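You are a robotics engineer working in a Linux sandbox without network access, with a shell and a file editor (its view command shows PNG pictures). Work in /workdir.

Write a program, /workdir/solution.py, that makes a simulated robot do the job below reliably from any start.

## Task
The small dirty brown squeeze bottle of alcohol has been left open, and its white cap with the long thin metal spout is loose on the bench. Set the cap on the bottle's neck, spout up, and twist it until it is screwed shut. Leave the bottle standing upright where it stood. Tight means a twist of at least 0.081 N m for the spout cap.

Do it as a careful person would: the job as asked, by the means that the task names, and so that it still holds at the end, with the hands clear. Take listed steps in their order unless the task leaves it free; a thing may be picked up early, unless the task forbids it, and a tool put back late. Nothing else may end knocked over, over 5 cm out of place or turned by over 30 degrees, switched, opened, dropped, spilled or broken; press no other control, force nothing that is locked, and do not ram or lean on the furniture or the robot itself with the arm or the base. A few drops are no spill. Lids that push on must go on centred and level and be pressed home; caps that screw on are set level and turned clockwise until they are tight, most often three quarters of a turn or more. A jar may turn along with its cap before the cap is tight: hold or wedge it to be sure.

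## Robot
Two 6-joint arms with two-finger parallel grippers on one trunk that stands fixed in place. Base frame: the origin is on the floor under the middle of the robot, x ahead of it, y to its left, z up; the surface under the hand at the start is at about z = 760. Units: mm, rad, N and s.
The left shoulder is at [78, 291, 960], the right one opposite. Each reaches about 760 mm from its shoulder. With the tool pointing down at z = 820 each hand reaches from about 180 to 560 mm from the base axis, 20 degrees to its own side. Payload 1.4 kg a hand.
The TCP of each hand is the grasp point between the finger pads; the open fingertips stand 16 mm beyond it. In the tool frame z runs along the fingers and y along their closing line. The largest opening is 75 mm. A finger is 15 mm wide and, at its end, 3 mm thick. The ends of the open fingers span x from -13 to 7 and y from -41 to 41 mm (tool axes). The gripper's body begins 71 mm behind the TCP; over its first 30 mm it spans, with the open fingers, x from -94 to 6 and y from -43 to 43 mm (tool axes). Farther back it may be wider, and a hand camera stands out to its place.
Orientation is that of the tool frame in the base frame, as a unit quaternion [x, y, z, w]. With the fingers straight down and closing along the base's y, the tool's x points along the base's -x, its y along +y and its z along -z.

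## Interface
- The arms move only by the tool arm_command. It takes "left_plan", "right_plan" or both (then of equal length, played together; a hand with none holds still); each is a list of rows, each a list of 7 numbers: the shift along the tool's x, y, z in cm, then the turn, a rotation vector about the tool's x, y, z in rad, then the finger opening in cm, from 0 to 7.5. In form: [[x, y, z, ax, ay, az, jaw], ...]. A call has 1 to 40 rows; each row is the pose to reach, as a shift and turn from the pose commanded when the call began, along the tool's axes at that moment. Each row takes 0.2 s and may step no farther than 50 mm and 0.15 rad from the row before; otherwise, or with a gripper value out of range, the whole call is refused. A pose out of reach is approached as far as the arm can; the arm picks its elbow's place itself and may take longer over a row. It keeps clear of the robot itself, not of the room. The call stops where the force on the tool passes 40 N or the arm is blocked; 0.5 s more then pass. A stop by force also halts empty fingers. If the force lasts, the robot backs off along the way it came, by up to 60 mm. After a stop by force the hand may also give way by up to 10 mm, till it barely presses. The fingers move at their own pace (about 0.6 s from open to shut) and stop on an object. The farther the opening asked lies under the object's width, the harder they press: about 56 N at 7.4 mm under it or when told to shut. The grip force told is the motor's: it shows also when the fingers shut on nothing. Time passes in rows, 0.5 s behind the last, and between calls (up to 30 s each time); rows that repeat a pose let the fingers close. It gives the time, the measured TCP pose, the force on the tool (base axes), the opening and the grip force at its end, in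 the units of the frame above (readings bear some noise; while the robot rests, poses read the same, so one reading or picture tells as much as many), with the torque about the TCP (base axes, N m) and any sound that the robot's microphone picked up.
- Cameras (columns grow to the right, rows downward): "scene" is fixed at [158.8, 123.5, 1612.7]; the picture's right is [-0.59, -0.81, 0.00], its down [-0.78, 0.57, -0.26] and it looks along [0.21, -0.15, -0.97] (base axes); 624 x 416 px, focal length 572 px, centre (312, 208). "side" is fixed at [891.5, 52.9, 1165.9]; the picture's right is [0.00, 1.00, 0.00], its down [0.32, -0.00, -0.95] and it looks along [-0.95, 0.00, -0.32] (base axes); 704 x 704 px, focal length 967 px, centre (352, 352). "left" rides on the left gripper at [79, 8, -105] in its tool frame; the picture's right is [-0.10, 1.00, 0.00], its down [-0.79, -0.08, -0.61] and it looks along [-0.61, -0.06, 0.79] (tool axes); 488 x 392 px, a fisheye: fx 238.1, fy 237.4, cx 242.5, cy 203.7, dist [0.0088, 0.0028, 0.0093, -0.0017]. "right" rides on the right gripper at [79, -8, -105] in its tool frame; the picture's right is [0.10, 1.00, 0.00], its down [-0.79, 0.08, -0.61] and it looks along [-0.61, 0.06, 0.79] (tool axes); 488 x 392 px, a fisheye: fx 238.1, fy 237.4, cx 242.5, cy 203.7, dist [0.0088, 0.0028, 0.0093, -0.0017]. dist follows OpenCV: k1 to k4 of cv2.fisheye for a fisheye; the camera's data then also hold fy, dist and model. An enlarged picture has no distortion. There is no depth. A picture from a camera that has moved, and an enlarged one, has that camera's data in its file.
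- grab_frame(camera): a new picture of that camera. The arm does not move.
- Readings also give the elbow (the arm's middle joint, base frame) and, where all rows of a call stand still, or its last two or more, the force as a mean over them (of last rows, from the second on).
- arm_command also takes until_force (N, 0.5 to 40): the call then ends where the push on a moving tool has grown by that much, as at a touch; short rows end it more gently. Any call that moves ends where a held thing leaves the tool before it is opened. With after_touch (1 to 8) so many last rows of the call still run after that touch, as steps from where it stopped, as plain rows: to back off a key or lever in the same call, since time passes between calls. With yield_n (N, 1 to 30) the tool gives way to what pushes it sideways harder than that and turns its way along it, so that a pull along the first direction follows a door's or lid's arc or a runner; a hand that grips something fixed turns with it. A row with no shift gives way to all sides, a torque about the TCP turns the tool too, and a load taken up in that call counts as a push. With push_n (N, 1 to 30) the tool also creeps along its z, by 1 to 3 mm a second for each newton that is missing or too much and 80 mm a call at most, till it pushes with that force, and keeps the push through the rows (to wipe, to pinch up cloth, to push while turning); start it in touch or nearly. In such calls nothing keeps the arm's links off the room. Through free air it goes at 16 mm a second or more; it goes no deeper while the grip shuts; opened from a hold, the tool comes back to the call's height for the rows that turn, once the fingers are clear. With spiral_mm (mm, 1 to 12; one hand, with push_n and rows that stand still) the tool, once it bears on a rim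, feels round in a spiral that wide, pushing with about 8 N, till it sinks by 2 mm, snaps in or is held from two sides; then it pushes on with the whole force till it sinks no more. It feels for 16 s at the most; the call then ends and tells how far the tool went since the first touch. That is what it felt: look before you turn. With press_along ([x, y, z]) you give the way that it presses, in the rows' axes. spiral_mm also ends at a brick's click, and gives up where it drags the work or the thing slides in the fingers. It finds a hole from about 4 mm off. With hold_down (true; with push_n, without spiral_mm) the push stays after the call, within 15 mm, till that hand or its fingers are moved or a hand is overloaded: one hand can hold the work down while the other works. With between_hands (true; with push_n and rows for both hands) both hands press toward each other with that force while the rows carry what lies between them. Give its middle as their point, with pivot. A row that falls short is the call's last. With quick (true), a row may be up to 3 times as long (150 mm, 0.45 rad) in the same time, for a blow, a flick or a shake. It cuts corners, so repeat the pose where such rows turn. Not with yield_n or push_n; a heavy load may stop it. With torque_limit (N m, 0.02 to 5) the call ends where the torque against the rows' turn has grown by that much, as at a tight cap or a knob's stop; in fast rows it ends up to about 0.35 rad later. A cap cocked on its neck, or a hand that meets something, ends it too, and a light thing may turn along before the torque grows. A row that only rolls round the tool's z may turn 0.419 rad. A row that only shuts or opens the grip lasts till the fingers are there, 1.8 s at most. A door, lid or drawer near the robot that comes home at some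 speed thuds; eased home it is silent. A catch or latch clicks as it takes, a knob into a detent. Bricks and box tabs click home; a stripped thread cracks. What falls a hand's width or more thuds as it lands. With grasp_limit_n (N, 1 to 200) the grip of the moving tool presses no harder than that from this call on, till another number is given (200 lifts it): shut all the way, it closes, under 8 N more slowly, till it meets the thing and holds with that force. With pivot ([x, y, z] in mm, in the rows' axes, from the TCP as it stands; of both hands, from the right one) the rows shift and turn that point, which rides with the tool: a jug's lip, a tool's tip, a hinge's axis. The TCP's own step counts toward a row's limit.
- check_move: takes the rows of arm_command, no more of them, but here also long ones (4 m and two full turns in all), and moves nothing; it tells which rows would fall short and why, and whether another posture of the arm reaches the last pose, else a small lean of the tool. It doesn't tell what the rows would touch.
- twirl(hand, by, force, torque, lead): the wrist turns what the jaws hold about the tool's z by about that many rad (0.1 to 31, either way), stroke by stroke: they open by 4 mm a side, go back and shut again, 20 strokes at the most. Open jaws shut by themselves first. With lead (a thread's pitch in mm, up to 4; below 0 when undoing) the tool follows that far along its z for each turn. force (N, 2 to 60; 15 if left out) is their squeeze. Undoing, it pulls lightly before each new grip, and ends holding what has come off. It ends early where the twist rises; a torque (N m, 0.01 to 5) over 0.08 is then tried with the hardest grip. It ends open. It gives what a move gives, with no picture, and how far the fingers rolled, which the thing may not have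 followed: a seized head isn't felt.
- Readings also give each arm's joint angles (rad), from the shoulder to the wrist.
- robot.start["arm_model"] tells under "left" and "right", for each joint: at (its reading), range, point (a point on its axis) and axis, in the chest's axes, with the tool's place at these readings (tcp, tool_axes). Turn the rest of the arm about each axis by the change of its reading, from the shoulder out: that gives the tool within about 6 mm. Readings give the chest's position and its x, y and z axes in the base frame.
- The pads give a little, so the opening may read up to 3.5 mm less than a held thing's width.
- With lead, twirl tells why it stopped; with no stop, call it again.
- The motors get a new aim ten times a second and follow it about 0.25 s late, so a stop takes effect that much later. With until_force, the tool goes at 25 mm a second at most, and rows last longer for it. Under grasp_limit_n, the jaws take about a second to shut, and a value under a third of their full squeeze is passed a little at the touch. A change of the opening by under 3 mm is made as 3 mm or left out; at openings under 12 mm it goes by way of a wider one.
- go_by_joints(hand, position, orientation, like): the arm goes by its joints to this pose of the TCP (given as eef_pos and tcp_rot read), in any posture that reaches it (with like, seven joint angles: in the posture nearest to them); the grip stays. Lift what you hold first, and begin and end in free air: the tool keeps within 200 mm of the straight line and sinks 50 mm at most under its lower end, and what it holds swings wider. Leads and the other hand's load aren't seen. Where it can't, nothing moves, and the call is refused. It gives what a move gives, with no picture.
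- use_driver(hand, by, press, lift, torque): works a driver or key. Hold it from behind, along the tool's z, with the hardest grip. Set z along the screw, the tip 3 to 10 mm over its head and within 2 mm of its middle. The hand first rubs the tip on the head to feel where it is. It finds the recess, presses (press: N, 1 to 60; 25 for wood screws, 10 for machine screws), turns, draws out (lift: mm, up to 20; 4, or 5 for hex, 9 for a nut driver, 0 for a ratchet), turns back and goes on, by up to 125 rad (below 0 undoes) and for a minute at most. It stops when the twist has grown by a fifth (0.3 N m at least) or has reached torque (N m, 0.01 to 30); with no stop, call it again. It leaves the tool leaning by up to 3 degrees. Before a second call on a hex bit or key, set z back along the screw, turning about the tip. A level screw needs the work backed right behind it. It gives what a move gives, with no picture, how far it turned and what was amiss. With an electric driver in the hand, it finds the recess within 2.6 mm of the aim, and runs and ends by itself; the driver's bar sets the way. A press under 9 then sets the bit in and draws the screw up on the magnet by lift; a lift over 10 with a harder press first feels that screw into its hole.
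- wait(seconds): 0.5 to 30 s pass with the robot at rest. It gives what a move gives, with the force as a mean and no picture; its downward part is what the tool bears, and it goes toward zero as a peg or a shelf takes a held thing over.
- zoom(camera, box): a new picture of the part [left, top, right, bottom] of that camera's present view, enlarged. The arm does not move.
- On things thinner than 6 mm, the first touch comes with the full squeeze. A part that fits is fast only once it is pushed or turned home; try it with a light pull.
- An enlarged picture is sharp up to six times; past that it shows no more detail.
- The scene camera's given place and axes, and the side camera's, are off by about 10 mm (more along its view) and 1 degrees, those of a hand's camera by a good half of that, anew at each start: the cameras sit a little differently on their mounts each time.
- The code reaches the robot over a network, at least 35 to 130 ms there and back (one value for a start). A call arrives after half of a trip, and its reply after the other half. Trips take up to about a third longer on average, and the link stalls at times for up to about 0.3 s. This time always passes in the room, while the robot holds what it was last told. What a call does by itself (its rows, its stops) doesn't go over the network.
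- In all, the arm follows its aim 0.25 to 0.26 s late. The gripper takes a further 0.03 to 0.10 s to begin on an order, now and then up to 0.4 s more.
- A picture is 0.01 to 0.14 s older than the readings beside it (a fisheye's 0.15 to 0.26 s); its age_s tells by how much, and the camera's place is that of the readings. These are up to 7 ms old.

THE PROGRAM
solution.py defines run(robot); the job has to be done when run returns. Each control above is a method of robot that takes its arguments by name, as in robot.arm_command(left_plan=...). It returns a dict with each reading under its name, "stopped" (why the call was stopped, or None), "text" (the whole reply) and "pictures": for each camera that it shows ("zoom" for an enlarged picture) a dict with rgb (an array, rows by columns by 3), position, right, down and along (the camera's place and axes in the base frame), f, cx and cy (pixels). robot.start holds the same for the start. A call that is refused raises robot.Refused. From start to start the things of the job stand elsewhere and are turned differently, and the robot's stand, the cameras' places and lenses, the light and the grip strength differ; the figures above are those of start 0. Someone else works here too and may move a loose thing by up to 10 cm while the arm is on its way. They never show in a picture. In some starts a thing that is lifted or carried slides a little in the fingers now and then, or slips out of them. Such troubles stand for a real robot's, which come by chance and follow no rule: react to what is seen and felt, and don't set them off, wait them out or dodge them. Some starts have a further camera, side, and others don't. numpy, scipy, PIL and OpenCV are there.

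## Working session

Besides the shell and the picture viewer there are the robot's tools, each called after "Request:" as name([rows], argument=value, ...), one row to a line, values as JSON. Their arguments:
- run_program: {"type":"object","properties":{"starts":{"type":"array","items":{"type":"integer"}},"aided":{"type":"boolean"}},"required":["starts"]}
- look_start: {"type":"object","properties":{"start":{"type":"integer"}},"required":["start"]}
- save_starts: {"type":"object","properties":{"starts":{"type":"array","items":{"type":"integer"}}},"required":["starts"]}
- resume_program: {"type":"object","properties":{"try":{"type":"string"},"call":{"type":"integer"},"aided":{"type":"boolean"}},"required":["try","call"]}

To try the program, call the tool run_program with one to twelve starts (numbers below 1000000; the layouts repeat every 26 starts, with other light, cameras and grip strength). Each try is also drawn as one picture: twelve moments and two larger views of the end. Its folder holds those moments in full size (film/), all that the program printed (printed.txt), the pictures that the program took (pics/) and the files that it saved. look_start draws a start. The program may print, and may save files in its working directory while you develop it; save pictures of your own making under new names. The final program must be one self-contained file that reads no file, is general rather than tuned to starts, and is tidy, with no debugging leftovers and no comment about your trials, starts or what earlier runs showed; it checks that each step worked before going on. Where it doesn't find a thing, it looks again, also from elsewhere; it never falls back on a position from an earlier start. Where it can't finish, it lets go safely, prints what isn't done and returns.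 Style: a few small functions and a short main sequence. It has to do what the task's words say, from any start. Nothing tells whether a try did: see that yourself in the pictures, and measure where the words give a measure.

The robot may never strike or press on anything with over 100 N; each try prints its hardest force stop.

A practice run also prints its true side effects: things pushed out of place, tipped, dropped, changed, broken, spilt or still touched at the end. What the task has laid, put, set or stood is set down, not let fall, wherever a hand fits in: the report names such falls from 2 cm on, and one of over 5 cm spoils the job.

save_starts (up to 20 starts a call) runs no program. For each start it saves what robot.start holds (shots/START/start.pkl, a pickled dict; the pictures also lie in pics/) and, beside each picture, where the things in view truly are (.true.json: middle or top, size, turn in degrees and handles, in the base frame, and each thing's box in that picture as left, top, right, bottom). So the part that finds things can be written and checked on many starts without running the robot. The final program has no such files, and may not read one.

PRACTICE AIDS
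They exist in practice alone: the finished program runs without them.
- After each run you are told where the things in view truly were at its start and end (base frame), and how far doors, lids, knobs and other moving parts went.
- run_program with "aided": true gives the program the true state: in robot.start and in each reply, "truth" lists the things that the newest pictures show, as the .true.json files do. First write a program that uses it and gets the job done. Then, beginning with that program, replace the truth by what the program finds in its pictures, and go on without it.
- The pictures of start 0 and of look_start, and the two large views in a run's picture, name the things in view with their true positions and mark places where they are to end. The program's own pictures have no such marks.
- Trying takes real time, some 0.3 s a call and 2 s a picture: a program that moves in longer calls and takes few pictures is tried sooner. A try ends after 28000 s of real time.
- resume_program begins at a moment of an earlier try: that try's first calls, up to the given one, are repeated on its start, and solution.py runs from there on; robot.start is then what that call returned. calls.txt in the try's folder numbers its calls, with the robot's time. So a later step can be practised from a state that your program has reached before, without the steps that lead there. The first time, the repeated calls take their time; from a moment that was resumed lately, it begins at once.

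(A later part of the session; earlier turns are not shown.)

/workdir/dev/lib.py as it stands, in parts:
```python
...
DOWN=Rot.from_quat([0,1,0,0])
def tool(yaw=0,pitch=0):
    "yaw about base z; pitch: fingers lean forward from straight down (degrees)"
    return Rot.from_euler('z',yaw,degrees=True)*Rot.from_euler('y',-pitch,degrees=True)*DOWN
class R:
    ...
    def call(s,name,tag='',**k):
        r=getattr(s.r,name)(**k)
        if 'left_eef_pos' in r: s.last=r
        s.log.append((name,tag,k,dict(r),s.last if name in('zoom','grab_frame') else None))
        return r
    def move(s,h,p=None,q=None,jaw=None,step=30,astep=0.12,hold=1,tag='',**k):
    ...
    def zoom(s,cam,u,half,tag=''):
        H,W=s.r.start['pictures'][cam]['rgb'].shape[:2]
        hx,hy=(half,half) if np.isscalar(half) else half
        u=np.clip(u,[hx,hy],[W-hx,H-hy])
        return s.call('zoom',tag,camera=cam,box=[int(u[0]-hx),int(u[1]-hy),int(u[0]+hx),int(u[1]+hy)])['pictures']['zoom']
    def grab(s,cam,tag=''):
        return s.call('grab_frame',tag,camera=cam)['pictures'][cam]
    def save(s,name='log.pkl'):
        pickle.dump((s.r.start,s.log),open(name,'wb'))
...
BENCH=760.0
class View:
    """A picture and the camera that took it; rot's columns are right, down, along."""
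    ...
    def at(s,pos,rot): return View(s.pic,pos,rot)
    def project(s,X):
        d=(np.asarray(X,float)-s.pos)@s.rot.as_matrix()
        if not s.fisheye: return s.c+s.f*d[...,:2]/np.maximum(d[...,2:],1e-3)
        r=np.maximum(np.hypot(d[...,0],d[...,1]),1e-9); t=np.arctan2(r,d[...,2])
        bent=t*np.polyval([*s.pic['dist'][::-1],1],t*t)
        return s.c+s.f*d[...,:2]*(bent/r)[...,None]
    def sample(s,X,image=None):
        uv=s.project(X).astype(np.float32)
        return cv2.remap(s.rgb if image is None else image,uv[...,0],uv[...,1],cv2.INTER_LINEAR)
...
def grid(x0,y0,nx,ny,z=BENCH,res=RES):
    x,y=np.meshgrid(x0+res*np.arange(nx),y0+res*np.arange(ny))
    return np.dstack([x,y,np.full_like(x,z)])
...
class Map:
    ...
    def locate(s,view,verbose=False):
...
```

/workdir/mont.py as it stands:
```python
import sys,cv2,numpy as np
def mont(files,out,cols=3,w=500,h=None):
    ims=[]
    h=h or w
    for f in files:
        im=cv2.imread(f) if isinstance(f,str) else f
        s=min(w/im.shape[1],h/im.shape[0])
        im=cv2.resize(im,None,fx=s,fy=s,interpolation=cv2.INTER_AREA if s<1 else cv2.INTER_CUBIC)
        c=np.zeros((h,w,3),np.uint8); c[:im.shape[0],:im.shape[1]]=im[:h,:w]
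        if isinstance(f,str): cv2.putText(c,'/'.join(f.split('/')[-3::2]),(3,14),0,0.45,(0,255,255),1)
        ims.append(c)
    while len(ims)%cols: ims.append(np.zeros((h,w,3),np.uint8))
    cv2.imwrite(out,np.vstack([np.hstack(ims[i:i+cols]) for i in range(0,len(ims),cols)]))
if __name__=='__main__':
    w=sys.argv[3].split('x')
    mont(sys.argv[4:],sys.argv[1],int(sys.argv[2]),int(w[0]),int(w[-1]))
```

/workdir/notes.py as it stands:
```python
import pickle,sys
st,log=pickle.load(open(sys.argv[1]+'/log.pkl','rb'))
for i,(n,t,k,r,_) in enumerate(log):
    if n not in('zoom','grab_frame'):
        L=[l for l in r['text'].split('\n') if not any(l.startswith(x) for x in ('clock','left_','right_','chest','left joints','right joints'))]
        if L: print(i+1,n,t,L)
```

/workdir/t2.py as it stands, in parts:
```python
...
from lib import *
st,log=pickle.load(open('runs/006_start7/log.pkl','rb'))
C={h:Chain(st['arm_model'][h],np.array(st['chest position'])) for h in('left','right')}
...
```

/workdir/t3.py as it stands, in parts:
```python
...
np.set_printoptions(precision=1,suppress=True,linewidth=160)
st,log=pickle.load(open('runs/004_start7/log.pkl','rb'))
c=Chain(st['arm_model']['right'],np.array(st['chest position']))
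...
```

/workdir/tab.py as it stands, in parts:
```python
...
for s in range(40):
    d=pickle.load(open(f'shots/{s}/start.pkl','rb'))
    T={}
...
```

```bash
cd /workdir; cat > t4.py <<'E'
import sys,json; sys.path.insert(0,'dev')
from lib import *
def load(run):
    st,log=pickle.load(open(run+'/log.pkl','rb'))
    V={}
    for n,t,k,r,l in log:
        if r['pictures']: V.setdefault(t,View(list(r['pictures'].values())[0]))
    return st,log,V
def rect(v,c,w,z0,z1,s):
    d=np.array([*c,0])-v.pos; d[2]=0; d/=np.linalg.norm(d); r=np.array([d[1],-d[0],0])
    u,z=np.meshgrid(np.arange(-w,w,1/s),np.arange(z1,z0,-1/s))
    im=v.sample(np.array([*c,760])+u[...,None]*r+z[...,None]*np.array([0,0,1.]))
    im=np.ascontiguousarray((255*(im/255.)**0.7).astype(np.uint8)[:,:,::-1])
    for zz in range(0,int(z1),5):
        y=int((z1-zz)*s); cv2.line(im,(0,y),(12,y),(0,255,255),1); cv2.putText(im,str(zz),(14,y+4),0,0.4,(0,255,255),1)
    for uu in range(-int(w)//5*5,int(w),5):
        x=int((uu+w)*s); cv2.line(im,(x,0),(x,10),(0,255,255),1)
    return im
if __name__=='__main__':
    st,log,V=load('runs/006_start7')
    M=Map([V['clear']]); L=M.locate(V['L'])
    print(L.pos,L.n)
    sc=V['clear']
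    z=V['Lz'].at(L.pos,L.rot); z2=V['Lz2'].at(L.pos,L.rot)
    # white disc in the scene picture
    G=grid(380,-70,120,120,762,0.5); im=sc.sample(G).astype(float); m=im[...,2]>150
    c=G[m].mean(0)[:2]; print(c)
    a=rect(z,c,16,-5,49,16)
    b=rect(z2,c+[100,-153],30,-10,98,8)
    p=json.load(open('runs/003_start7/pics/002_zoom.json')); p['rgb']=cv2.imread('runs/003_start7/pics/002_zoom.png')[:,:,::-1].copy()
    d=rect(View(p),[510,-193],35,-10,98,8)
    cv2.imwrite('v/m.png',np.hstack([a,b,d]))
E
python3 t4.py
```

```text
[443.15 212.34 811.82] 69
[415.85 -38.96]
```

View /workdir/v/m.png

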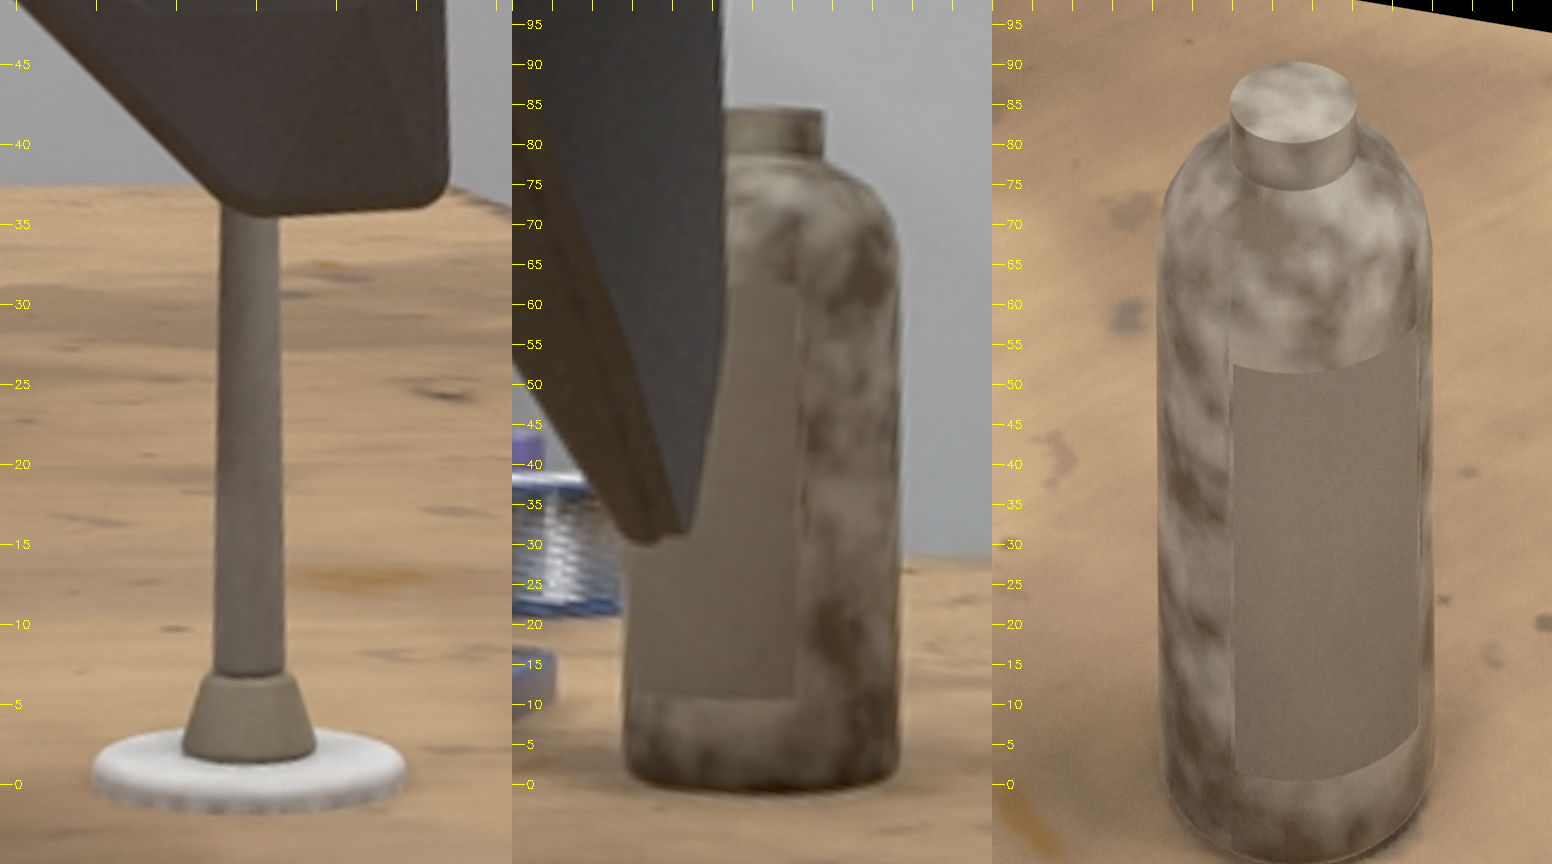

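```bash
cd /workdir; cat > dev/hand.py <<'E'
UP=np.array([0,0,1.])
def unit(v): return np.asarray(v,float)/np.linalg.norm(v)
def fingertips(view,gap):
    """view is in the tool frame. Returns the camera's shift that puts the tips where they are."""
    tip=np.array([3.3,0,16.]); along=unit((tip-view.pos)*[1,0,1]); up=np.cross([0,1,0],along)
    res=0.15; u,v=np.meshgrid(np.arange(-60,60,res),np.arange(-16,18,res))
    G=tip+u[...,None]*[0,1,0]+v[...,None]*up
    im=cv2.GaussianBlur(view.sample(G)[...,0],(0,0),1)
    th=0.5*(np.percentile(im,3)+np.percentile(im,50))
    n,lab,stat,_=cv2.connectedComponentsWithStats(cv2.morphologyEx((im<th).astype(np.uint8),cv2.MORPH_OPEN,np.ones((5,5),np.uint8)))
    pts=[]
    for side in (-1,1):
        c=[k for k in range(1,n) if (lab[0]==k).any() and (u[lab==k].mean()*side>10)]
        k=max(c,key=lambda k:stat[k,4]); m=lab==k
        row=np.nonzero(m.any(1))[0][-1]-int(round(2.5/res))
        cols=np.nonzero(m[row])[0]
        pts.append(G[row,cols[-1] if side<0 else cols[0]]-[0,side*res/2,0])
    pts=np.array(pts)
    fingertips.dbg=(im,th,pts)
    scale=gap/np.linalg.norm(pts[1]-pts[0])
    turn=Rot.align_vectors([along,[0,1,0]],[along,unit(pts[1]-pts[0])],weights=[np.inf,1])[0]
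    return tip-turn.apply(scale*(pts.mean(0)-view.pos)),turn*view.rot
def outline(profile,sharp,eye,step=3.0):
    """Points and tangents on the outline of a turned shape, seen from eye (in the shape's frame)."""
    P=np.array(profile,float); rho,az=np.hypot(*eye[:2]),np.arctan2(eye[1],eye[0])
    at=lambda r,z,a:np.stack(np.broadcast_arrays(r*np.cos(a),r*np.sin(a),z),-1)
    D=np.diff(P,axis=0); N=np.c_[D[:,1],-D[:,0]]
    facing=lambda k,a:N[k,0]*(rho*np.cos(a-az)-P[k,0])+N[k,1]*(eye[2]-P[k,1])>0
    pts,tan=[],[]
    for k in range(len(D)):
        c=(N[k,0]*P[k,0]-N[k,1]*(eye[2]-P[k,1]))/(N[k,0]*rho+1e-9)
        if abs(c)<1:
            n=max(1,int(np.hypot(*D[k])/step)); r,z=(P[k]+np.outer((np.arange(n)+.5)/n,D[k])).T
            for a in (az-np.arccos(c),az+np.arccos(c)):
                pts.append(at(r,z,a)); tan.append(at(r+D[k,0],z+D[k,1],a)-pts[-1])
        if k and D[k-1,0]*D[k,1]-D[k-1,1]*D[k,0]>0:
            a=np.linspace(0,2*np.pi,int(max(8,2*np.pi*P[k,0]/step*(2 if k in sharp else 1))),endpoint=False)
            a=a[(facing(k-1,a)|facing(k,a)) if k in sharp else (facing(k-1,a)^facing(k,a))]
            pts.append(at(*P[k],a)); tan.append(at(1,0,a+np.pi/2))
    pts,tan=np.vstack(pts),np.vstack(tan)
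    return pts,tan/np.linalg.norm(tan,axis=1)[:,None]
BOTTLE=([(0,0),(16,0),(17.3,2.5),(17.3,64),(16.6,69),(14.8,73),(11.8,76.3),(7.95,78.3),(7.95,84),(0,84)],(8,))
def edge_score(view,shape,pos,rot,moves,width):
    """How well the outline fits edges for each of the moves (shift, turn) of the shape."""
    pts,tan=outline(*shape,rot.inv().apply(view.pos-pos))
    pts,tan=rot.apply(pts),rot.apply(tan)
    t=view.project(pos+pts+0.1*tan)-view.project(pos+pts)
    n=t[:,::-1]*[1,-1]/np.linalg.norm(t,axis=1)[:,None]
    px=max(1.0,width*view.f[0]/np.linalg.norm(view.pos-pos))
    im=np.log(cv2.GaussianBlur(view.rgb.astype(np.float32),(0,0),0.5*px)+12)
    uv=view.project(pos+moves[:,None,:3]+pts+np.cross(moves[:,None,3:],pts))
    get=lambda q:cv2.remap(im,*np.moveaxis(q.astype(np.float32),-1,0),cv2.INTER_LINEAR,borderMode=cv2.BORDER_REPLICATE)
    g=np.linalg.norm(get(uv+px*n)-get(uv-px*n),axis=2)
    return (g/(g+0.3)).mean(1)
def fit_upright(views,shape,pos,reach):
    pos=np.array(pos,float)
    while True:
        step=reach/12; k=np.arange(-12,13)*step
        moves=np.zeros((625,6)); moves[:,:2]=np.dstack(np.meshgrid(k,k)).reshape(-1,2)
        sc=sum(edge_score(v,shape,pos,Rot.identity(),moves,max(step*0.8,0.2)) for v in views)/len(views)
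        pos=pos+moves[sc.argmax(),:3]
        if step<0.12: return pos,sc.max()
        reach/=4
def draw(view,shape,pos,rot=Rot.identity()):
    pts,_=outline(*shape,rot.inv().apply(view.pos-pos))
    im=view.rgb[:,:,::-1].copy()
    for u in view.project(pos+rot.apply(pts)): cv2.circle(im,tuple((u*16).astype(int).tolist()),16,(0,255,0),-1,cv2.LINE_AA,4)
    return im
def disc(view,guess,reach=25,z=1.2):
    res=0.2; n=int(2*reach/res)
    G=grid(guess[0]-reach,guess[1]-reach,n,n,BENCH+z,res)
    im=cv2.GaussianBlur(view.sample(G)[...,2],(0,0),1)
    m=(im>0.5*(np.median(im)+np.percentile(im,97))).astype(np.uint8)
    c=max(cv2.findContours(m,cv2.RETR_EXTERNAL,cv2.CHAIN_APPROX_NONE)[0],key=len)[:,0]
    P=G[c[:,1],c[:,0],:2]
    f=least_squares(lambda x:np.linalg.norm(P-x[:2],axis=1)-x[2],[*cv2.minEnclosingCircle(P.astype(np.float32))[0],10],loss='cauchy',f_scale=0.15)
    return np.r_[f.x[:2],BENCH],f.x[2]
class Hand:
    def __init__(s,a,name):
        s.a=a; s.name=name; s.dp=np.zeros(3); s.dq=Rot.identity()
        p,q=a.pose(name); v=View(a.r.start['pictures'][name])
        s.nominal=(q.inv().apply(v.pos-p),q.inv()*v.rot); s.mount=s.nominal
    def read(s): return s.a.pose(s.name)
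    def pose(s):
        p,q=s.read(); return p+s.dp,s.dq*q
    def camera(s,pic):
        p,q=s.pose(); return View(pic,p+q.apply(s.mount[0]),q*s.mount[1])
    def look(s,M,tag=''):
        v=M.locate(s.camera(s.a.grab(s.name,tag)))
        q=v.rot*s.mount[1].inv(); p=v.pos-q.apply(s.mount[0])
        s.dp=p-s.read()[0]; s.dq=q*s.read()[1].inv()
        print('look',s.name,tag,v.n,'p',p,'dp',s.dp,'dq',np.degrees(s.dq.as_rotvec()),'z',q.apply(UP)*57.3)
        return v
    def zoom(s,X,half,tag=''):
        return s.camera(s.a.zoom(s.name,s.camera(s.a.r.start['pictures'][s.name]).project(X),half,tag))
    def calibrate(s):
        p,q=s.pose()
        v=s.zoom(p+q.apply([3,0,16]),95,'tips'+s.name)
        s.mount=fingertips(v.at(*s.nominal),s.a.last[s.name+'_finger_gap'])
        print('mount',s.mount[0]-s.nominal[0],np.degrees((s.mount[1]*s.nominal[1].inv()).as_rotvec()))
    def go(s,p,q,**k):
        return s.a.move(s.name,np.array(p)-s.dp,s.dq.inv()*q,**k)
    def settle(s,p,q,tol=0.6,ztol=2,n=8,gain=0.9):
        out=[]
        for i in range(n):
            P,Q=s.pose(); e=p-P; w=(q*Q.inv()).as_rotvec()
            out.append(f'{np.hypot(*e[:2]):.1f}/{e[2]:.1f}/{np.degrees(np.linalg.norm(w)):.1f}')
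            if np.hypot(*e[:2])<tol and abs(e[2])<ztol and np.linalg.norm(w)<0.012: break
            c,cq=s.a.cmd[s.name]
            s.a.move(s.name,c+gain*e,Rot.from_rotvec(gain*w)*cq,hold=0)
        print('settle',*out)
E
cat dev/base.py dev/loc.py dev/kin.py dev/hand.py > dev/lib.py
cat > dev/e3.py <<'E'
def run(robot):
    a=R(robot)
    try: exp(a,robot)
    finally: a.save()
def exp(a,robot):
    T={t['name']:np.array(t['centre']) for t in robot.start['truth']}
    C,B=T['spout cap'],T['alcohol squeeze bottle']; B[2]=760
    h=Hand(a,'right'); g=Hand(a,'left')
    a.move('left',[250,330,1000],tool())
    a.move('right',[250,-330,1000],tool())
    sc=View(a.grab('scene','clear')); M=Map([sc])
    zs=View(a.zoom('scene',sc.project(B+40*UP),(78,52),'Bs'))
    B,s=fit_upright([zs],BOTTLE,B,24); print('B',B,s)
    cv2.imwrite('b0.png',draw(zs,BOTTLE,B))
    C,r=disc(View(a.zoom('scene',sc.project(C),(52,35),'Cs')),C,30); print('C',C,r)
    q=tool(0)
    h.go(C+120*UP,q)
    h.look(M,'a'); h.calibrate(); h.look(M,'a2')
    h.go(C+45*UP,q,jaw=4.0)
    h.look(M,'b')
    C,r=disc(h.zoom(C,40,'Cz'),C,16); print('C',C,r)
    h.settle(C+28*UP,q)
    h.look(M,'c')
    C,r=disc(h.zoom(C,40,'Cz2'),C,16); print('C',C,r)
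    h.settle(C+21*UP,q)
    for i in range(6):
        c,cq=a.cmd['right']; e=(C-h.pose()[0])*[.7,.7,0]
        r=a.move('right',c+e-2*UP,hold=0); print(h.pose()[0]-C,r['right_contact_force'])
    h.look(M,'d')
    a.move('right',jaw=0,hold=6,grasp_limit_n=20,tag='grip')
    h.look(M,'e'); h.zoom(C+15*UP,50,'gripz')
    a.move('right',a.cmd['right'][0]+40*UP,step=10,tag='lift')
    h.look(M,'f'); h.zoom(h.pose()[0],50,'liftz')
    print([t for t in a.log[-1][3]['truth'] if t['name']=='spout cap'])
    P=h.pose()[0]
    g.go(P+[0,170,90],tool(-90,55)); g.go(P+[0,80,0],tool(-90,55))
    g.look(M,'g'); g.zoom(P,40,'sidez')
E
cat dev/lib.py dev/e3.py > solution.py
```

```text
(no output)
```

Request:
run_program(starts=[22], aided=true)

```text
start 22: the program ran to its end; ended at 37 s after 35 calls; force stops 0; side effects: alcohol bottle/cap is still touched; picture: runs/007_start22/film.png
truly, at the start (base frame, mm): alcohol squeeze bottle middle [423.0, -181.0, 802.0], turned -88.0 degrees; bottle side middle [424.0, -195.0, 797.0], slid to -0.0 (shut 0.0, open 5.0); spout cap middle [360.0, 10.0, 782.0], turned 90.0 degrees; star screwdriver middle [547.0, 74.0, 822.0], turned 90.0 degrees; flat screwdriver middle [547.0, 98.0, 822.0], turned 90.0 degrees; three-wing screwdriver middle [547.0, 122.0, 822.0], turned 90.0 degrees; screwdriver rack middle [545.0, 85.0, 794.0], turned 90.0 degrees; bit case lid middle [581.0, -315.0, 780.0], turned to -0.0 degrees (shut 0.0, open 110.0); customer phone middle [585.0, -195.0, 764.0], turned 92.0 degrees; bit case middle [580.0, -315.0, 769.0], turned 90.0 degrees; solder reel middle [560.0, -420.0, 774.0], turned 110.0 degrees; customer phone middle [582.0, -108.0, 764.0], turned 88.0 degrees;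 replacement battery middle [585.0, -20.0, 762.0], turned 93.0 degrees; jar lid middle [675.0, -290.0, 832.0], turned 100.0 degrees; bottle cap middle [610.0, 215.0, 872.0], turned 30.0 degrees; waste solvent jar middle [675.0, -290.0, 797.0], turned 100.0 degrees
truly, at the end (base frame, mm): alcohol squeeze bottle middle [423.0, -181.0, 802.0], turned -88.0 degrees; spout cap middle [354.0, 2.0, 799.0], turned 90.0 degrees; screwdriver rack middle [545.0, 85.0, 794.0], turned 90.0 degrees; flat screwdriver middle [547.0, 98.0, 822.0], turned 90.0 degrees; star screwdriver middle [547.0, 74.0, 822.0], turned 90.0 degrees; three-wing screwdriver middle [547.0, 122.0, 822.0], turned 90.0 degrees; replacement battery middle [585.0, -20.0, 762.0], turned 93.0 degrees; customer phone middle [582.0, -108.0, 764.0], turned 88.0 degrees; alcohol refill bottle middle [610.0, 215.0, 817.0], turned 30.0 degrees; parts tray middle [640.0, 105.0, 767.0], turned 90.0 degrees; customer phone middle [585.0, -195.0, 764.0], turned 92.0 degrees; opening pick middle [666.0, 13.0, 761.0], turned -160.0 degrees; opening pick middle [671.0, -21.0, 761.0], turned 130.0 degrees; distilled water bottle middle [640.0, 295.0, 827.0], turned 30.0 degrees; nylon spudger middle [708.0, 41.0, 762.0], turned 93.0 degrees; steel dish middle [695.0, -95.0, 771.0], turned 90.0 degrees
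truly, parts that move: bottle side slides from 0 (shut) to 5 (open) mm: -0 at the start, -0 to -0 on the way, -0 at the end; bit case lid turns from 0 (shut) to 110 (open) degrees: -0 at the start, -0 to -0 on the way, -0 at the end
B [ 429.28 -182.94  760.  ] 0.45354387
C [366.23  12.08 760.  ] 9.688037727879465
look right a 397 p [367.14  12.6  881.32] dp [ 0.84  1.7  -2.38] dq [0.71 0.46 2.32] z [ -0.4    1.74 -57.27]
mount [4.43 2.28 6.11] [0. 0. 0.]
look right a2 396 p [371.66  10.33 887.31] dp [ 5.36 -0.57  3.61] dq [0.71 0.45 2.32] z [ -0.39   1.73 -57.27]
look right b 270 p [369.78  11.67 810.35] dp [ 5.98 -1.63  2.45] dq [0.81 0.49 2.29] z [  0.18   1.16 -57.29]
C [366.35  12.11 760.  ] 9.645010899416897
settle 3.5/-22.3/1.2 0.8/-1.2/0.4 0.8/-0.7/0.3 0.6/-0.7/0.2
look right c 223 p [366.    12.56 788.27] dp [ 6.1  -1.54  1.97] dq [0.8  0.64 2.16] z [ -0.18  -0.24 -57.3 ]
C [366.17  12.09 760.  ] 9.630515732479925
settle 0.5/-7.3/0.3 0.1/0.2/0.4
[ 1.33  0.76 19.97] [-0.4, 0.7, 1.3]
[ 0.63  1.26 18.97] [2.5, 1.6, 1.7]
[ 1.23  0.16 18.87] [3.9, 3.5, 4.3]
[ 0.53  0.86 18.67] [2.1, 0.9, 4.6]
[ 0.73  0.76 18.77] [4.1, 4.1, 5.2]
[ 0.73  0.66 18.57] [4.2, 4.1, 7.0]
look right d 201 p [366.6   12.88 778.87] dp [ 5.8  -1.42  2.27] dq [0.62 0.59 2.33] z [  0.66   0.52 -57.29]
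grip right cmd [355.81   8.9  760.94] err [ 4.49  2.3  15.56] [ 0.65 -1.   -0.05] F [2.6, 1.9, 6.5] T [-0.13, 0.01, 0.03] gap 18.6 16.5 stop None t 27.1
look right e 203 p [366.61   9.33 778.71] dp [ 6.31 -1.87  2.21] dq [0.55 0.6  2.32] z [  1.01  -0.   -57.29]
lift right cmd [355.81   8.9  800.94] err [-2.11 -3.6  -7.44] [-0.7   0.52  0.04] F [2.1, 1.5, -1.7] T [0.01, 0.01, 0.0] gap 18.6 16.2 stop None t 29.9
look right f 250 p [359.99   3.55 794.7 ] dp [ 6.29 -1.75  1.2 ] dq [0.62 0.64 2.19] z [ -0.5   -1.34 -57.28]
[{'name': 'spout cap', 'centre': [354.0, 2.0, 798.0], 'size': [20.0, 19.0, 45.0], 'yaw': 90.0, 'tilt': 2, 'foot_top_z': [775.0, 821.0]}]
look left g 45 p [368.26  98.37 799.08] dp [ 6.16 15.27 -0.22] dq [0.29 1.58 0.64] z [ -0.12 -47.13 -32.58]
```

```bash
cd /workdir; d=$(ls -d runs/* | tail -1); head -12 $d/printed.txt | cut -c1-170; python3 notes.py $d; python3 mont.py v/m.png 4 450 $d/b0.png $(ls $d/pics/*zoom.png | tail -7)
```

```text
B [ 429.28 -182.94  760.  ] 0.45354387
C [366.23  12.08 760.  ] 9.688037727879465
look right a 397 p [367.14  12.6  881.32] dp [ 0.84  1.7  -2.38] dq [0.71 0.46 2.32] z [ -0.4    1.74 -57.27]
mount [4.43 2.28 6.11] [0. 0. 0.]
look right a2 396 p [371.66  10.33 887.31] dp [ 5.36 -0.57  3.61] dq [0.71 0.45 2.32] z [ -0.39   1.73 -57.27]
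look right b 270 p [369.78  11.67 810.35] dp [ 5.98 -1.63  2.45] dq [0.81 0.49 2.29] z [  0.18   1.16 -57.29]
C [366.35  12.11 760.  ] 9.645010899416897
settle 3.5/-22.3/1.2 0.8/-1.2/0.4 0.8/-0.7/0.3 0.6/-0.7/0.2
look right c 223 p [366.    12.56 788.27] dp [ 6.1  -1.54  1.97] dq [0.8  0.64 2.16] z [ -0.18  -0.24 -57.3 ]
C [366.17  12.09 760.  ] 9.630515732479925
settle 0.5/-7.3/0.3 0.1/0.2/0.4
[ 1.33  0.76 19.97] [-0.4, 0.7, 1.3]
```

View /workdir/v/m.png

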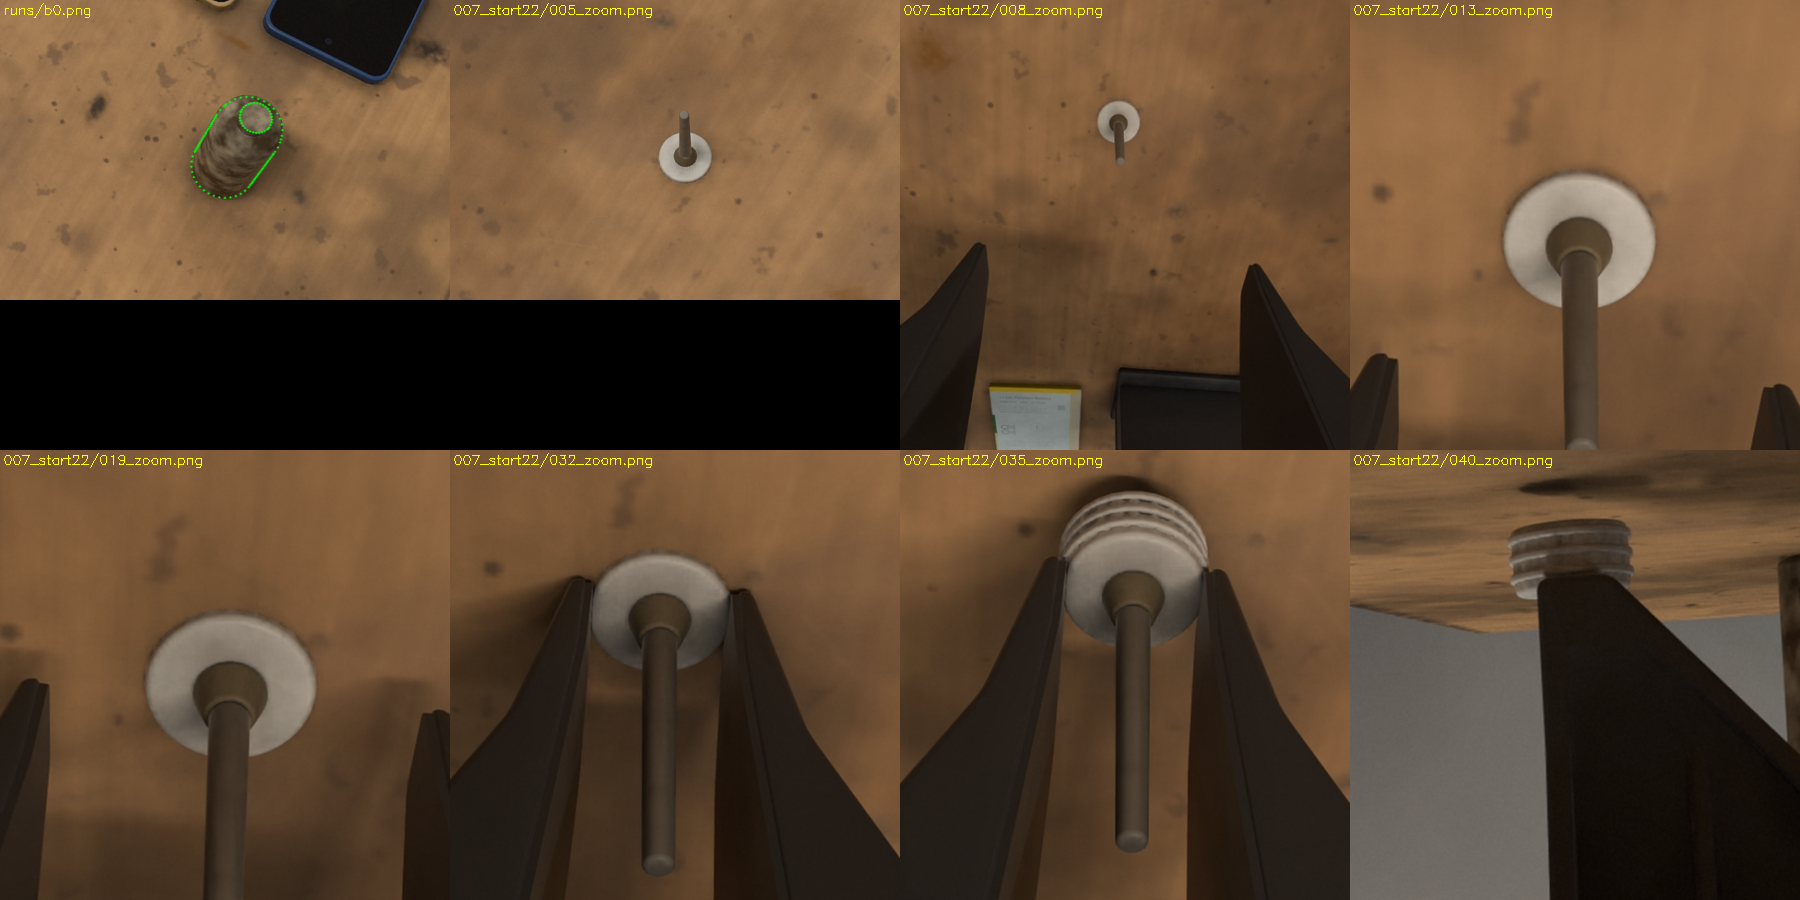

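```bash
cd /workdir; cat >> dev/hand.py <<'E'
CAP=([(0,0),(9.75,0),(9.75,1.2),(8.9,2.2),(4.15,2.2),(4.15,2.6),(2.7,7),(2.2,7.2),(1.65,44.2),(1.1,45),(0,45)],(5,))
def fit_pose(views,shape,pos,rot,shift=3.0,turn=0.06,n=14):
    rng=np.random.default_rng(0)
    cov=np.diag([shift]*3+[turn]*3)**2; mean=np.zeros(6)
    for i in range(n):
        width=max(0.2,shift*0.5*0.7**i)
        moves=rng.multivariate_normal(np.zeros(6),cov,800)
        axis=rot.apply(UP); moves[:,3:]-=np.outer(moves[:,3:]@axis,axis)
        sc=sum(edge_score(v,shape,pos,rot,moves,width) for v in views)/len(views)
        best=moves[np.argsort(-sc)[:50]]; m=best.mean(0)
        cov=0.7*np.cov(best.T)+0.3*cov
        pos,rot=pos+m[:3],Rot.from_rotvec(m[3:])*rot
    return pos,rot,sc.max()
E
cat dev/base.py dev/loc.py dev/kin.py dev/hand.py > dev/lib.py
cat > t5.py <<'E'
from t4 import *
from mont import mont
st,log,V=load('runs/007_start22')
a=type('A',(),{})(); a.r=type('B',(),{'start':st}); a.last=st; a.pose=lambda h:(np.array(st[h+'_eef_pos']),Rot.from_quat(st[h+'_tcp_rot']))
h=Hand(a,'right')
m=fingertips(V['tipsright'].at(*h.nominal),74.9); print(m[0],h.nominal[0],fingertips.dbg[1:],np.degrees((m[1]*h.nominal[1].inv()).as_rotvec()))
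ims=[cv2.cvtColor(fingertips.dbg[0],cv2.COLOR_GRAY2BGR)]
for t in('gripz','liftz'):
    v=V[t].at(*m)
    for dx in (0,3,-3):
        t0=time.time()
        p,q,s=fit_pose([v],CAP,np.array([dx,0,17.]),DOWN)
        print(t,p,np.degrees(q.apply(UP)),s,time.time()-t0)
    ims.append(draw(v,CAP,p,q))
mont(ims,'v/m.png',3,600)
E
python3 t5.py
```

```text
[ 83.92  -5.38 -98.64] [  79.59   -7.67 -104.91] (np.float64(73.5), array([[ -2.75, -40.43,  12.18],
       [ -2.75,  36.07,  12.18]])) [0. 0. 0.]
gripz [ 3.31 -0.06 15.02] [ -0.17   0.44 -57.29] 0.5253991 0.13262724876403809
gripz [ 3.3  -0.06 15.03] [ -0.18   0.44 -57.29] 0.5253032 0.1259937286376953
gripz [ 3.27 -0.06 15.07] [ -0.19   0.44 -57.29] 0.52516943 0.12736296653747559
liftz [ 3.3  -0.05 15.  ] [ -0.18   0.46 -57.29] 0.5900964 0.12708735466003418
liftz [ 5.17 -0.28 12.81] [  0.78   0.53 -57.29] 0.5916025 0.12737202644348145
liftz [ 3.32 -0.05 14.98] [ -0.16   0.45 -57.29] 0.5900884 0.13101816177368164
```

View /workdir/v/m.png

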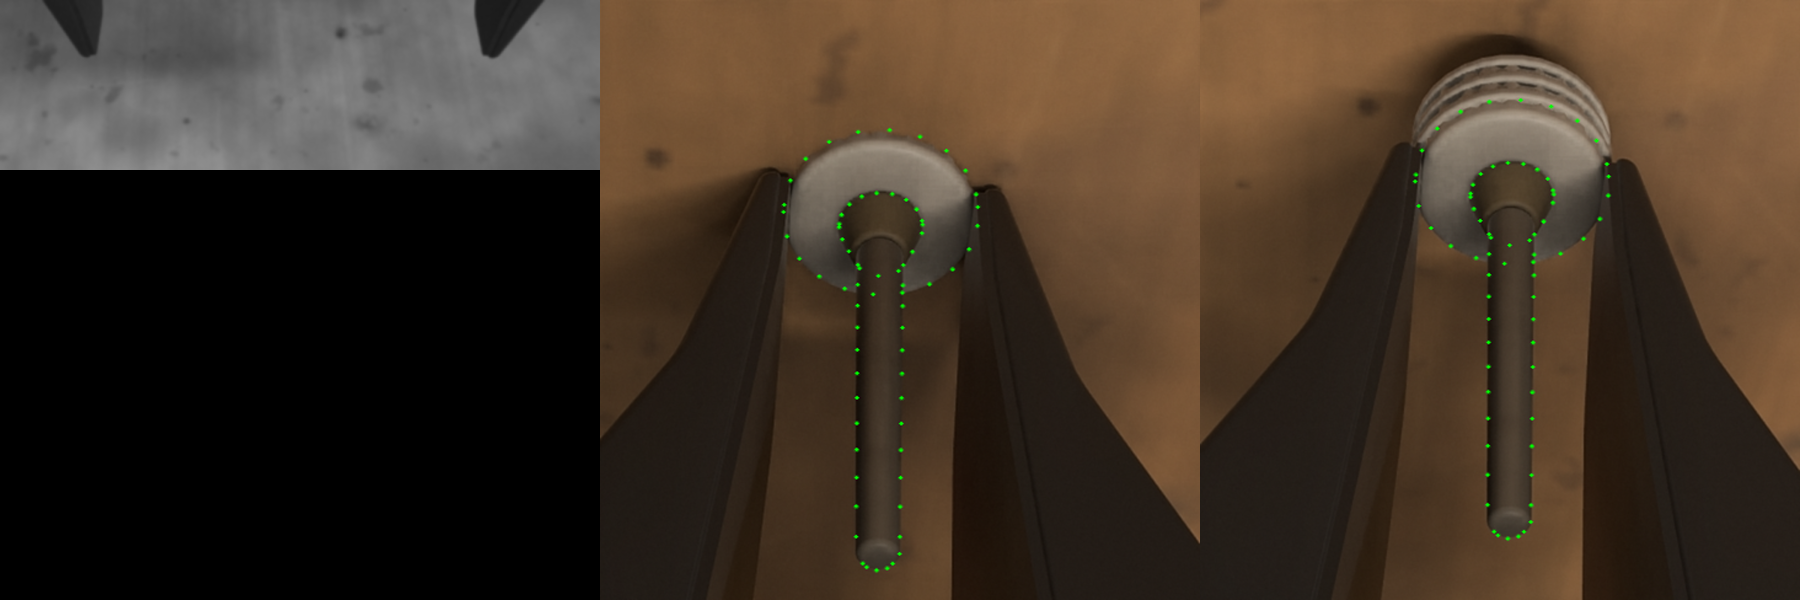

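```bash
cd /workdir; cat > t6.py <<'E'
from t4 import *
ims=[]
for s,h,plane in ((21,'left','xz'),(29,'left','xz'),(5,'right','yz')):
    st=pickle.load(open(f'shots/{s}/start.pkl','rb'))
    v=View(st['pictures']['side']); p=np.array(st[h+'_eef_pos']); q=Rot.from_quat(st[h+'_tcp_rot'])
    sc=2.5
    u,z=np.meshgrid(np.arange(-140,110,1/sc),np.arange(-230,40,1/sc))
    X=np.dstack([u,0*u+40,z]) if plane=='xz' else np.dstack([0*u-30,u+15,z])
    im=v.sample(p+q.apply(X.reshape(-1,3)).reshape(X.shape))
    im=np.ascontiguousarray((255*(im/255.)**0.55).astype(np.uint8)[:,:,::-1])
    for a in range(-220,40,20):
        y=int((a+230)*sc); cv2.line(im,(0,y),(15,y),(0,0,255),1); cv2.putText(im,str(a),(16,y+4),0,0.4,(0,0,255),1)
    for a in range(-120,110,20):
        x=int((a+140)*sc); cv2.line(im,(x,660),(x,675),(0,0,255),1); cv2.putText(im,str(a),(x-10,655),0,0.4,(0,0,255),1)
    ims.append(im)
cv2.imwrite('v/m.png',np.hstack(ims))
E
python3 t6.py
```

```text
(no output)
```

View /workdir/v/m.png

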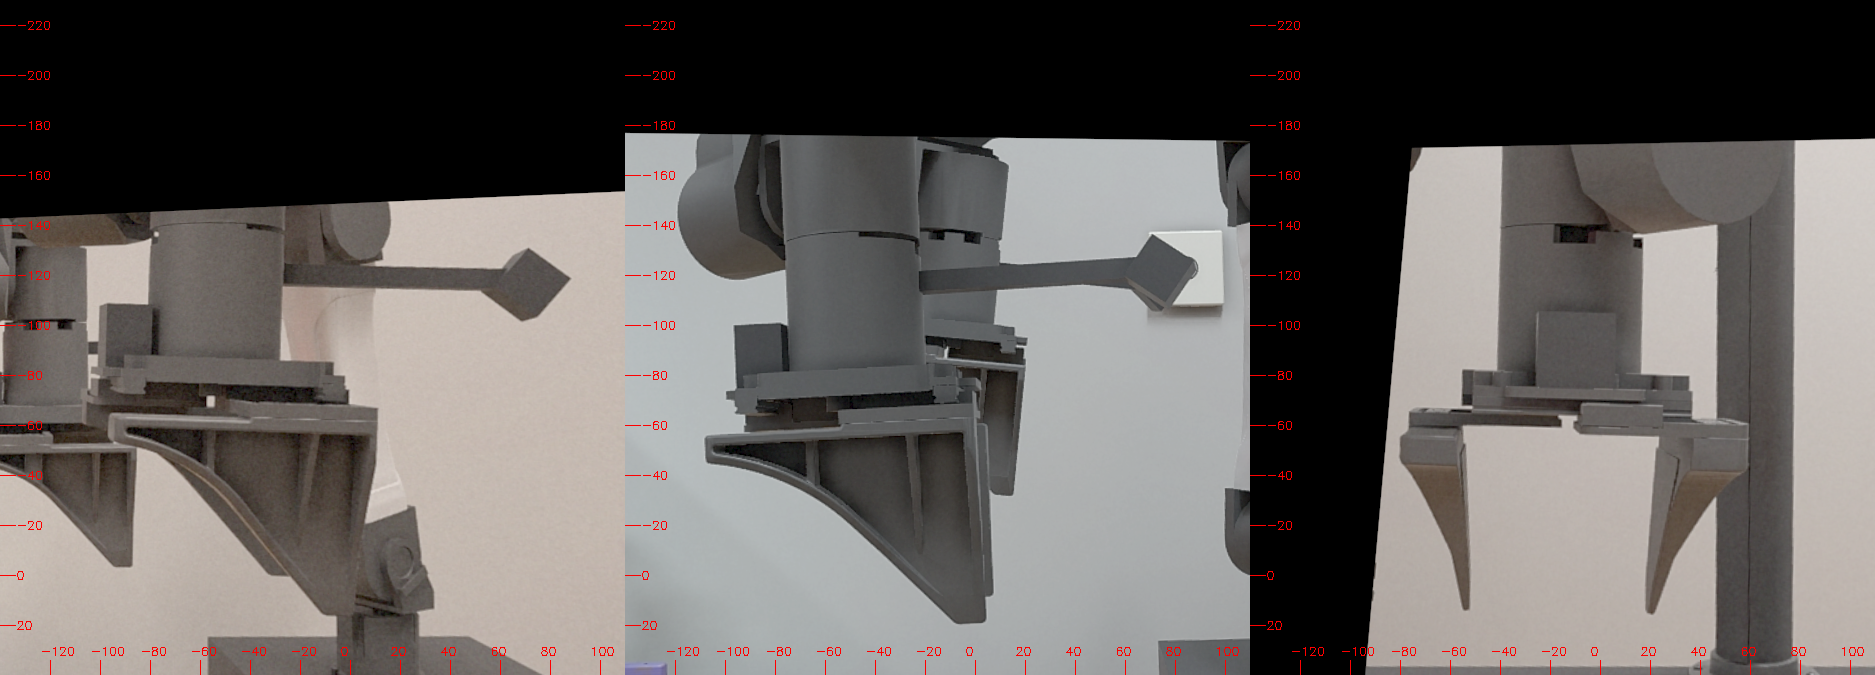

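```bash
cd /workdir; cat >> dev/hand.py <<'E'
def tr(a,r=None):
    r=r or a.log[-1][3]
    o=[]
    for t in r['truth']:
        if t['name'] in('spout cap','alcohol squeeze bottle'): o.append(f"{t['name'][:3]} {t['centre']} yaw {t['yaw']} tilt {t['tilt']} z {t['foot_top_z']}")
        if t['name']=='bottle side': o.append(f"side {t['now']}")
    print('   TRUTH',' | '.join(sorted(o)))
def extra(r): return [l for l in r['text'].split('\n') if not any(l.startswith(x) for x in ('clock','left_','right_','chest','left joints','right joints'))]
def dump(name,a,M,hands,**k):
    pickle.dump(dict(start=a.r.start,cmd=a.cmd,jaw=a.jaw,last=a.last,M=M,hands={h.name:(h.dp,h.dq,h.mount,h.nominal) for h in hands},n=len(a.log),**k),open(name,'wb'))
    print('DUMP',name,'after call',len(a.log))
E
cat dev/base.py dev/loc.py dev/kin.py dev/hand.py > dev/lib.py
cat > dev/e4.py <<'E'
def run(robot):
    a=R(robot)
    try: exp(a,robot)
    finally: a.save()
def exp(a,robot):
    T={t['name']:np.array(t['centre']) for t in robot.start['truth']}
    C,B=T['spout cap'],T['alcohol squeeze bottle']; B[2]=760
    h=Hand(a,'right'); g=Hand(a,'left')
    a.move('left',[250,330,1000],tool())
    a.move('right',[250,-330,1000],tool())
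    sc=View(a.grab('scene','clear')); M=Map([sc])
    zs=View(a.zoom('scene',sc.project(B+40*UP),(78,52),'Bs'))
    B,s=fit_upright([zs],BOTTLE,B,24)
    C,r=disc(View(a.zoom('scene',sc.project(C),(52,35),'Cs')),C,30)
    q=tool(0)
    h.go(C+120*UP,q)
    h.look(M,'a'); h.calibrate()
    h.go(C+45*UP,q,jaw=4.0)
    h.look(M,'b')
    h.settle(C+24*UP,q)
    for i in range(6):
        c,cq=a.cmd['right']; e=(C-h.pose()[0])*[.5,.5,0]
        r=a.move('right',c+e-2*UP,hold=0)
    h.look(M,'d')
    a.move('right',jaw=0,hold=6,grasp_limit_n=30)
    a.move('right',a.cmd['right'][0]+130*UP,step=20)
    h.go(B+135*UP,q)
    h.look(M,'f')
    v=h.zoom(B+80*UP,50,'Bz')
    B1,s=fit_upright([v],BOTTLE,B,6); print('B',B,B1,s)
    B=B1; cv2.imwrite('b1.png',draw(v,BOTTLE,B))
    h.settle(B+115*UP,q)
    h.look(M,'g')
    h.settle(B+108*UP,q)
    g.go(B+[-10,230,150],tool(-80,55)); g.go(B+[-15,110,85],tool(-80,55))
    g.look(M,'gl'); g.zoom(B+90*UP,40,'sidez'); tr(a)
    dump('state.pkl',a,M,(h,g),B=B)
    for i in range(8):
        c,cq=a.cmd['right']; e=(B-h.pose()[0])*[.5,.5,0]
        r=a.move('right',c+e-2*UP,hold=0); print(h.pose()[0]-B,r['right_contact_force'],extra(r))
    g.zoom(B+90*UP,40,'sidez'); tr(a)
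    for i in range(4):
        r=a.call('twirl',hand='right',by=1.6,force=20,torque=0.1,lead=2)
        print(h.pose()[0]-B,r['right_contact_force'],r['right_torque'],r['right_finger_gap'],extra(r))
        g.zoom(B+90*UP,40,'sidez'); tr(a)
E
cat dev/lib.py dev/e4.py > solution.py
```

```text
(no output)
```

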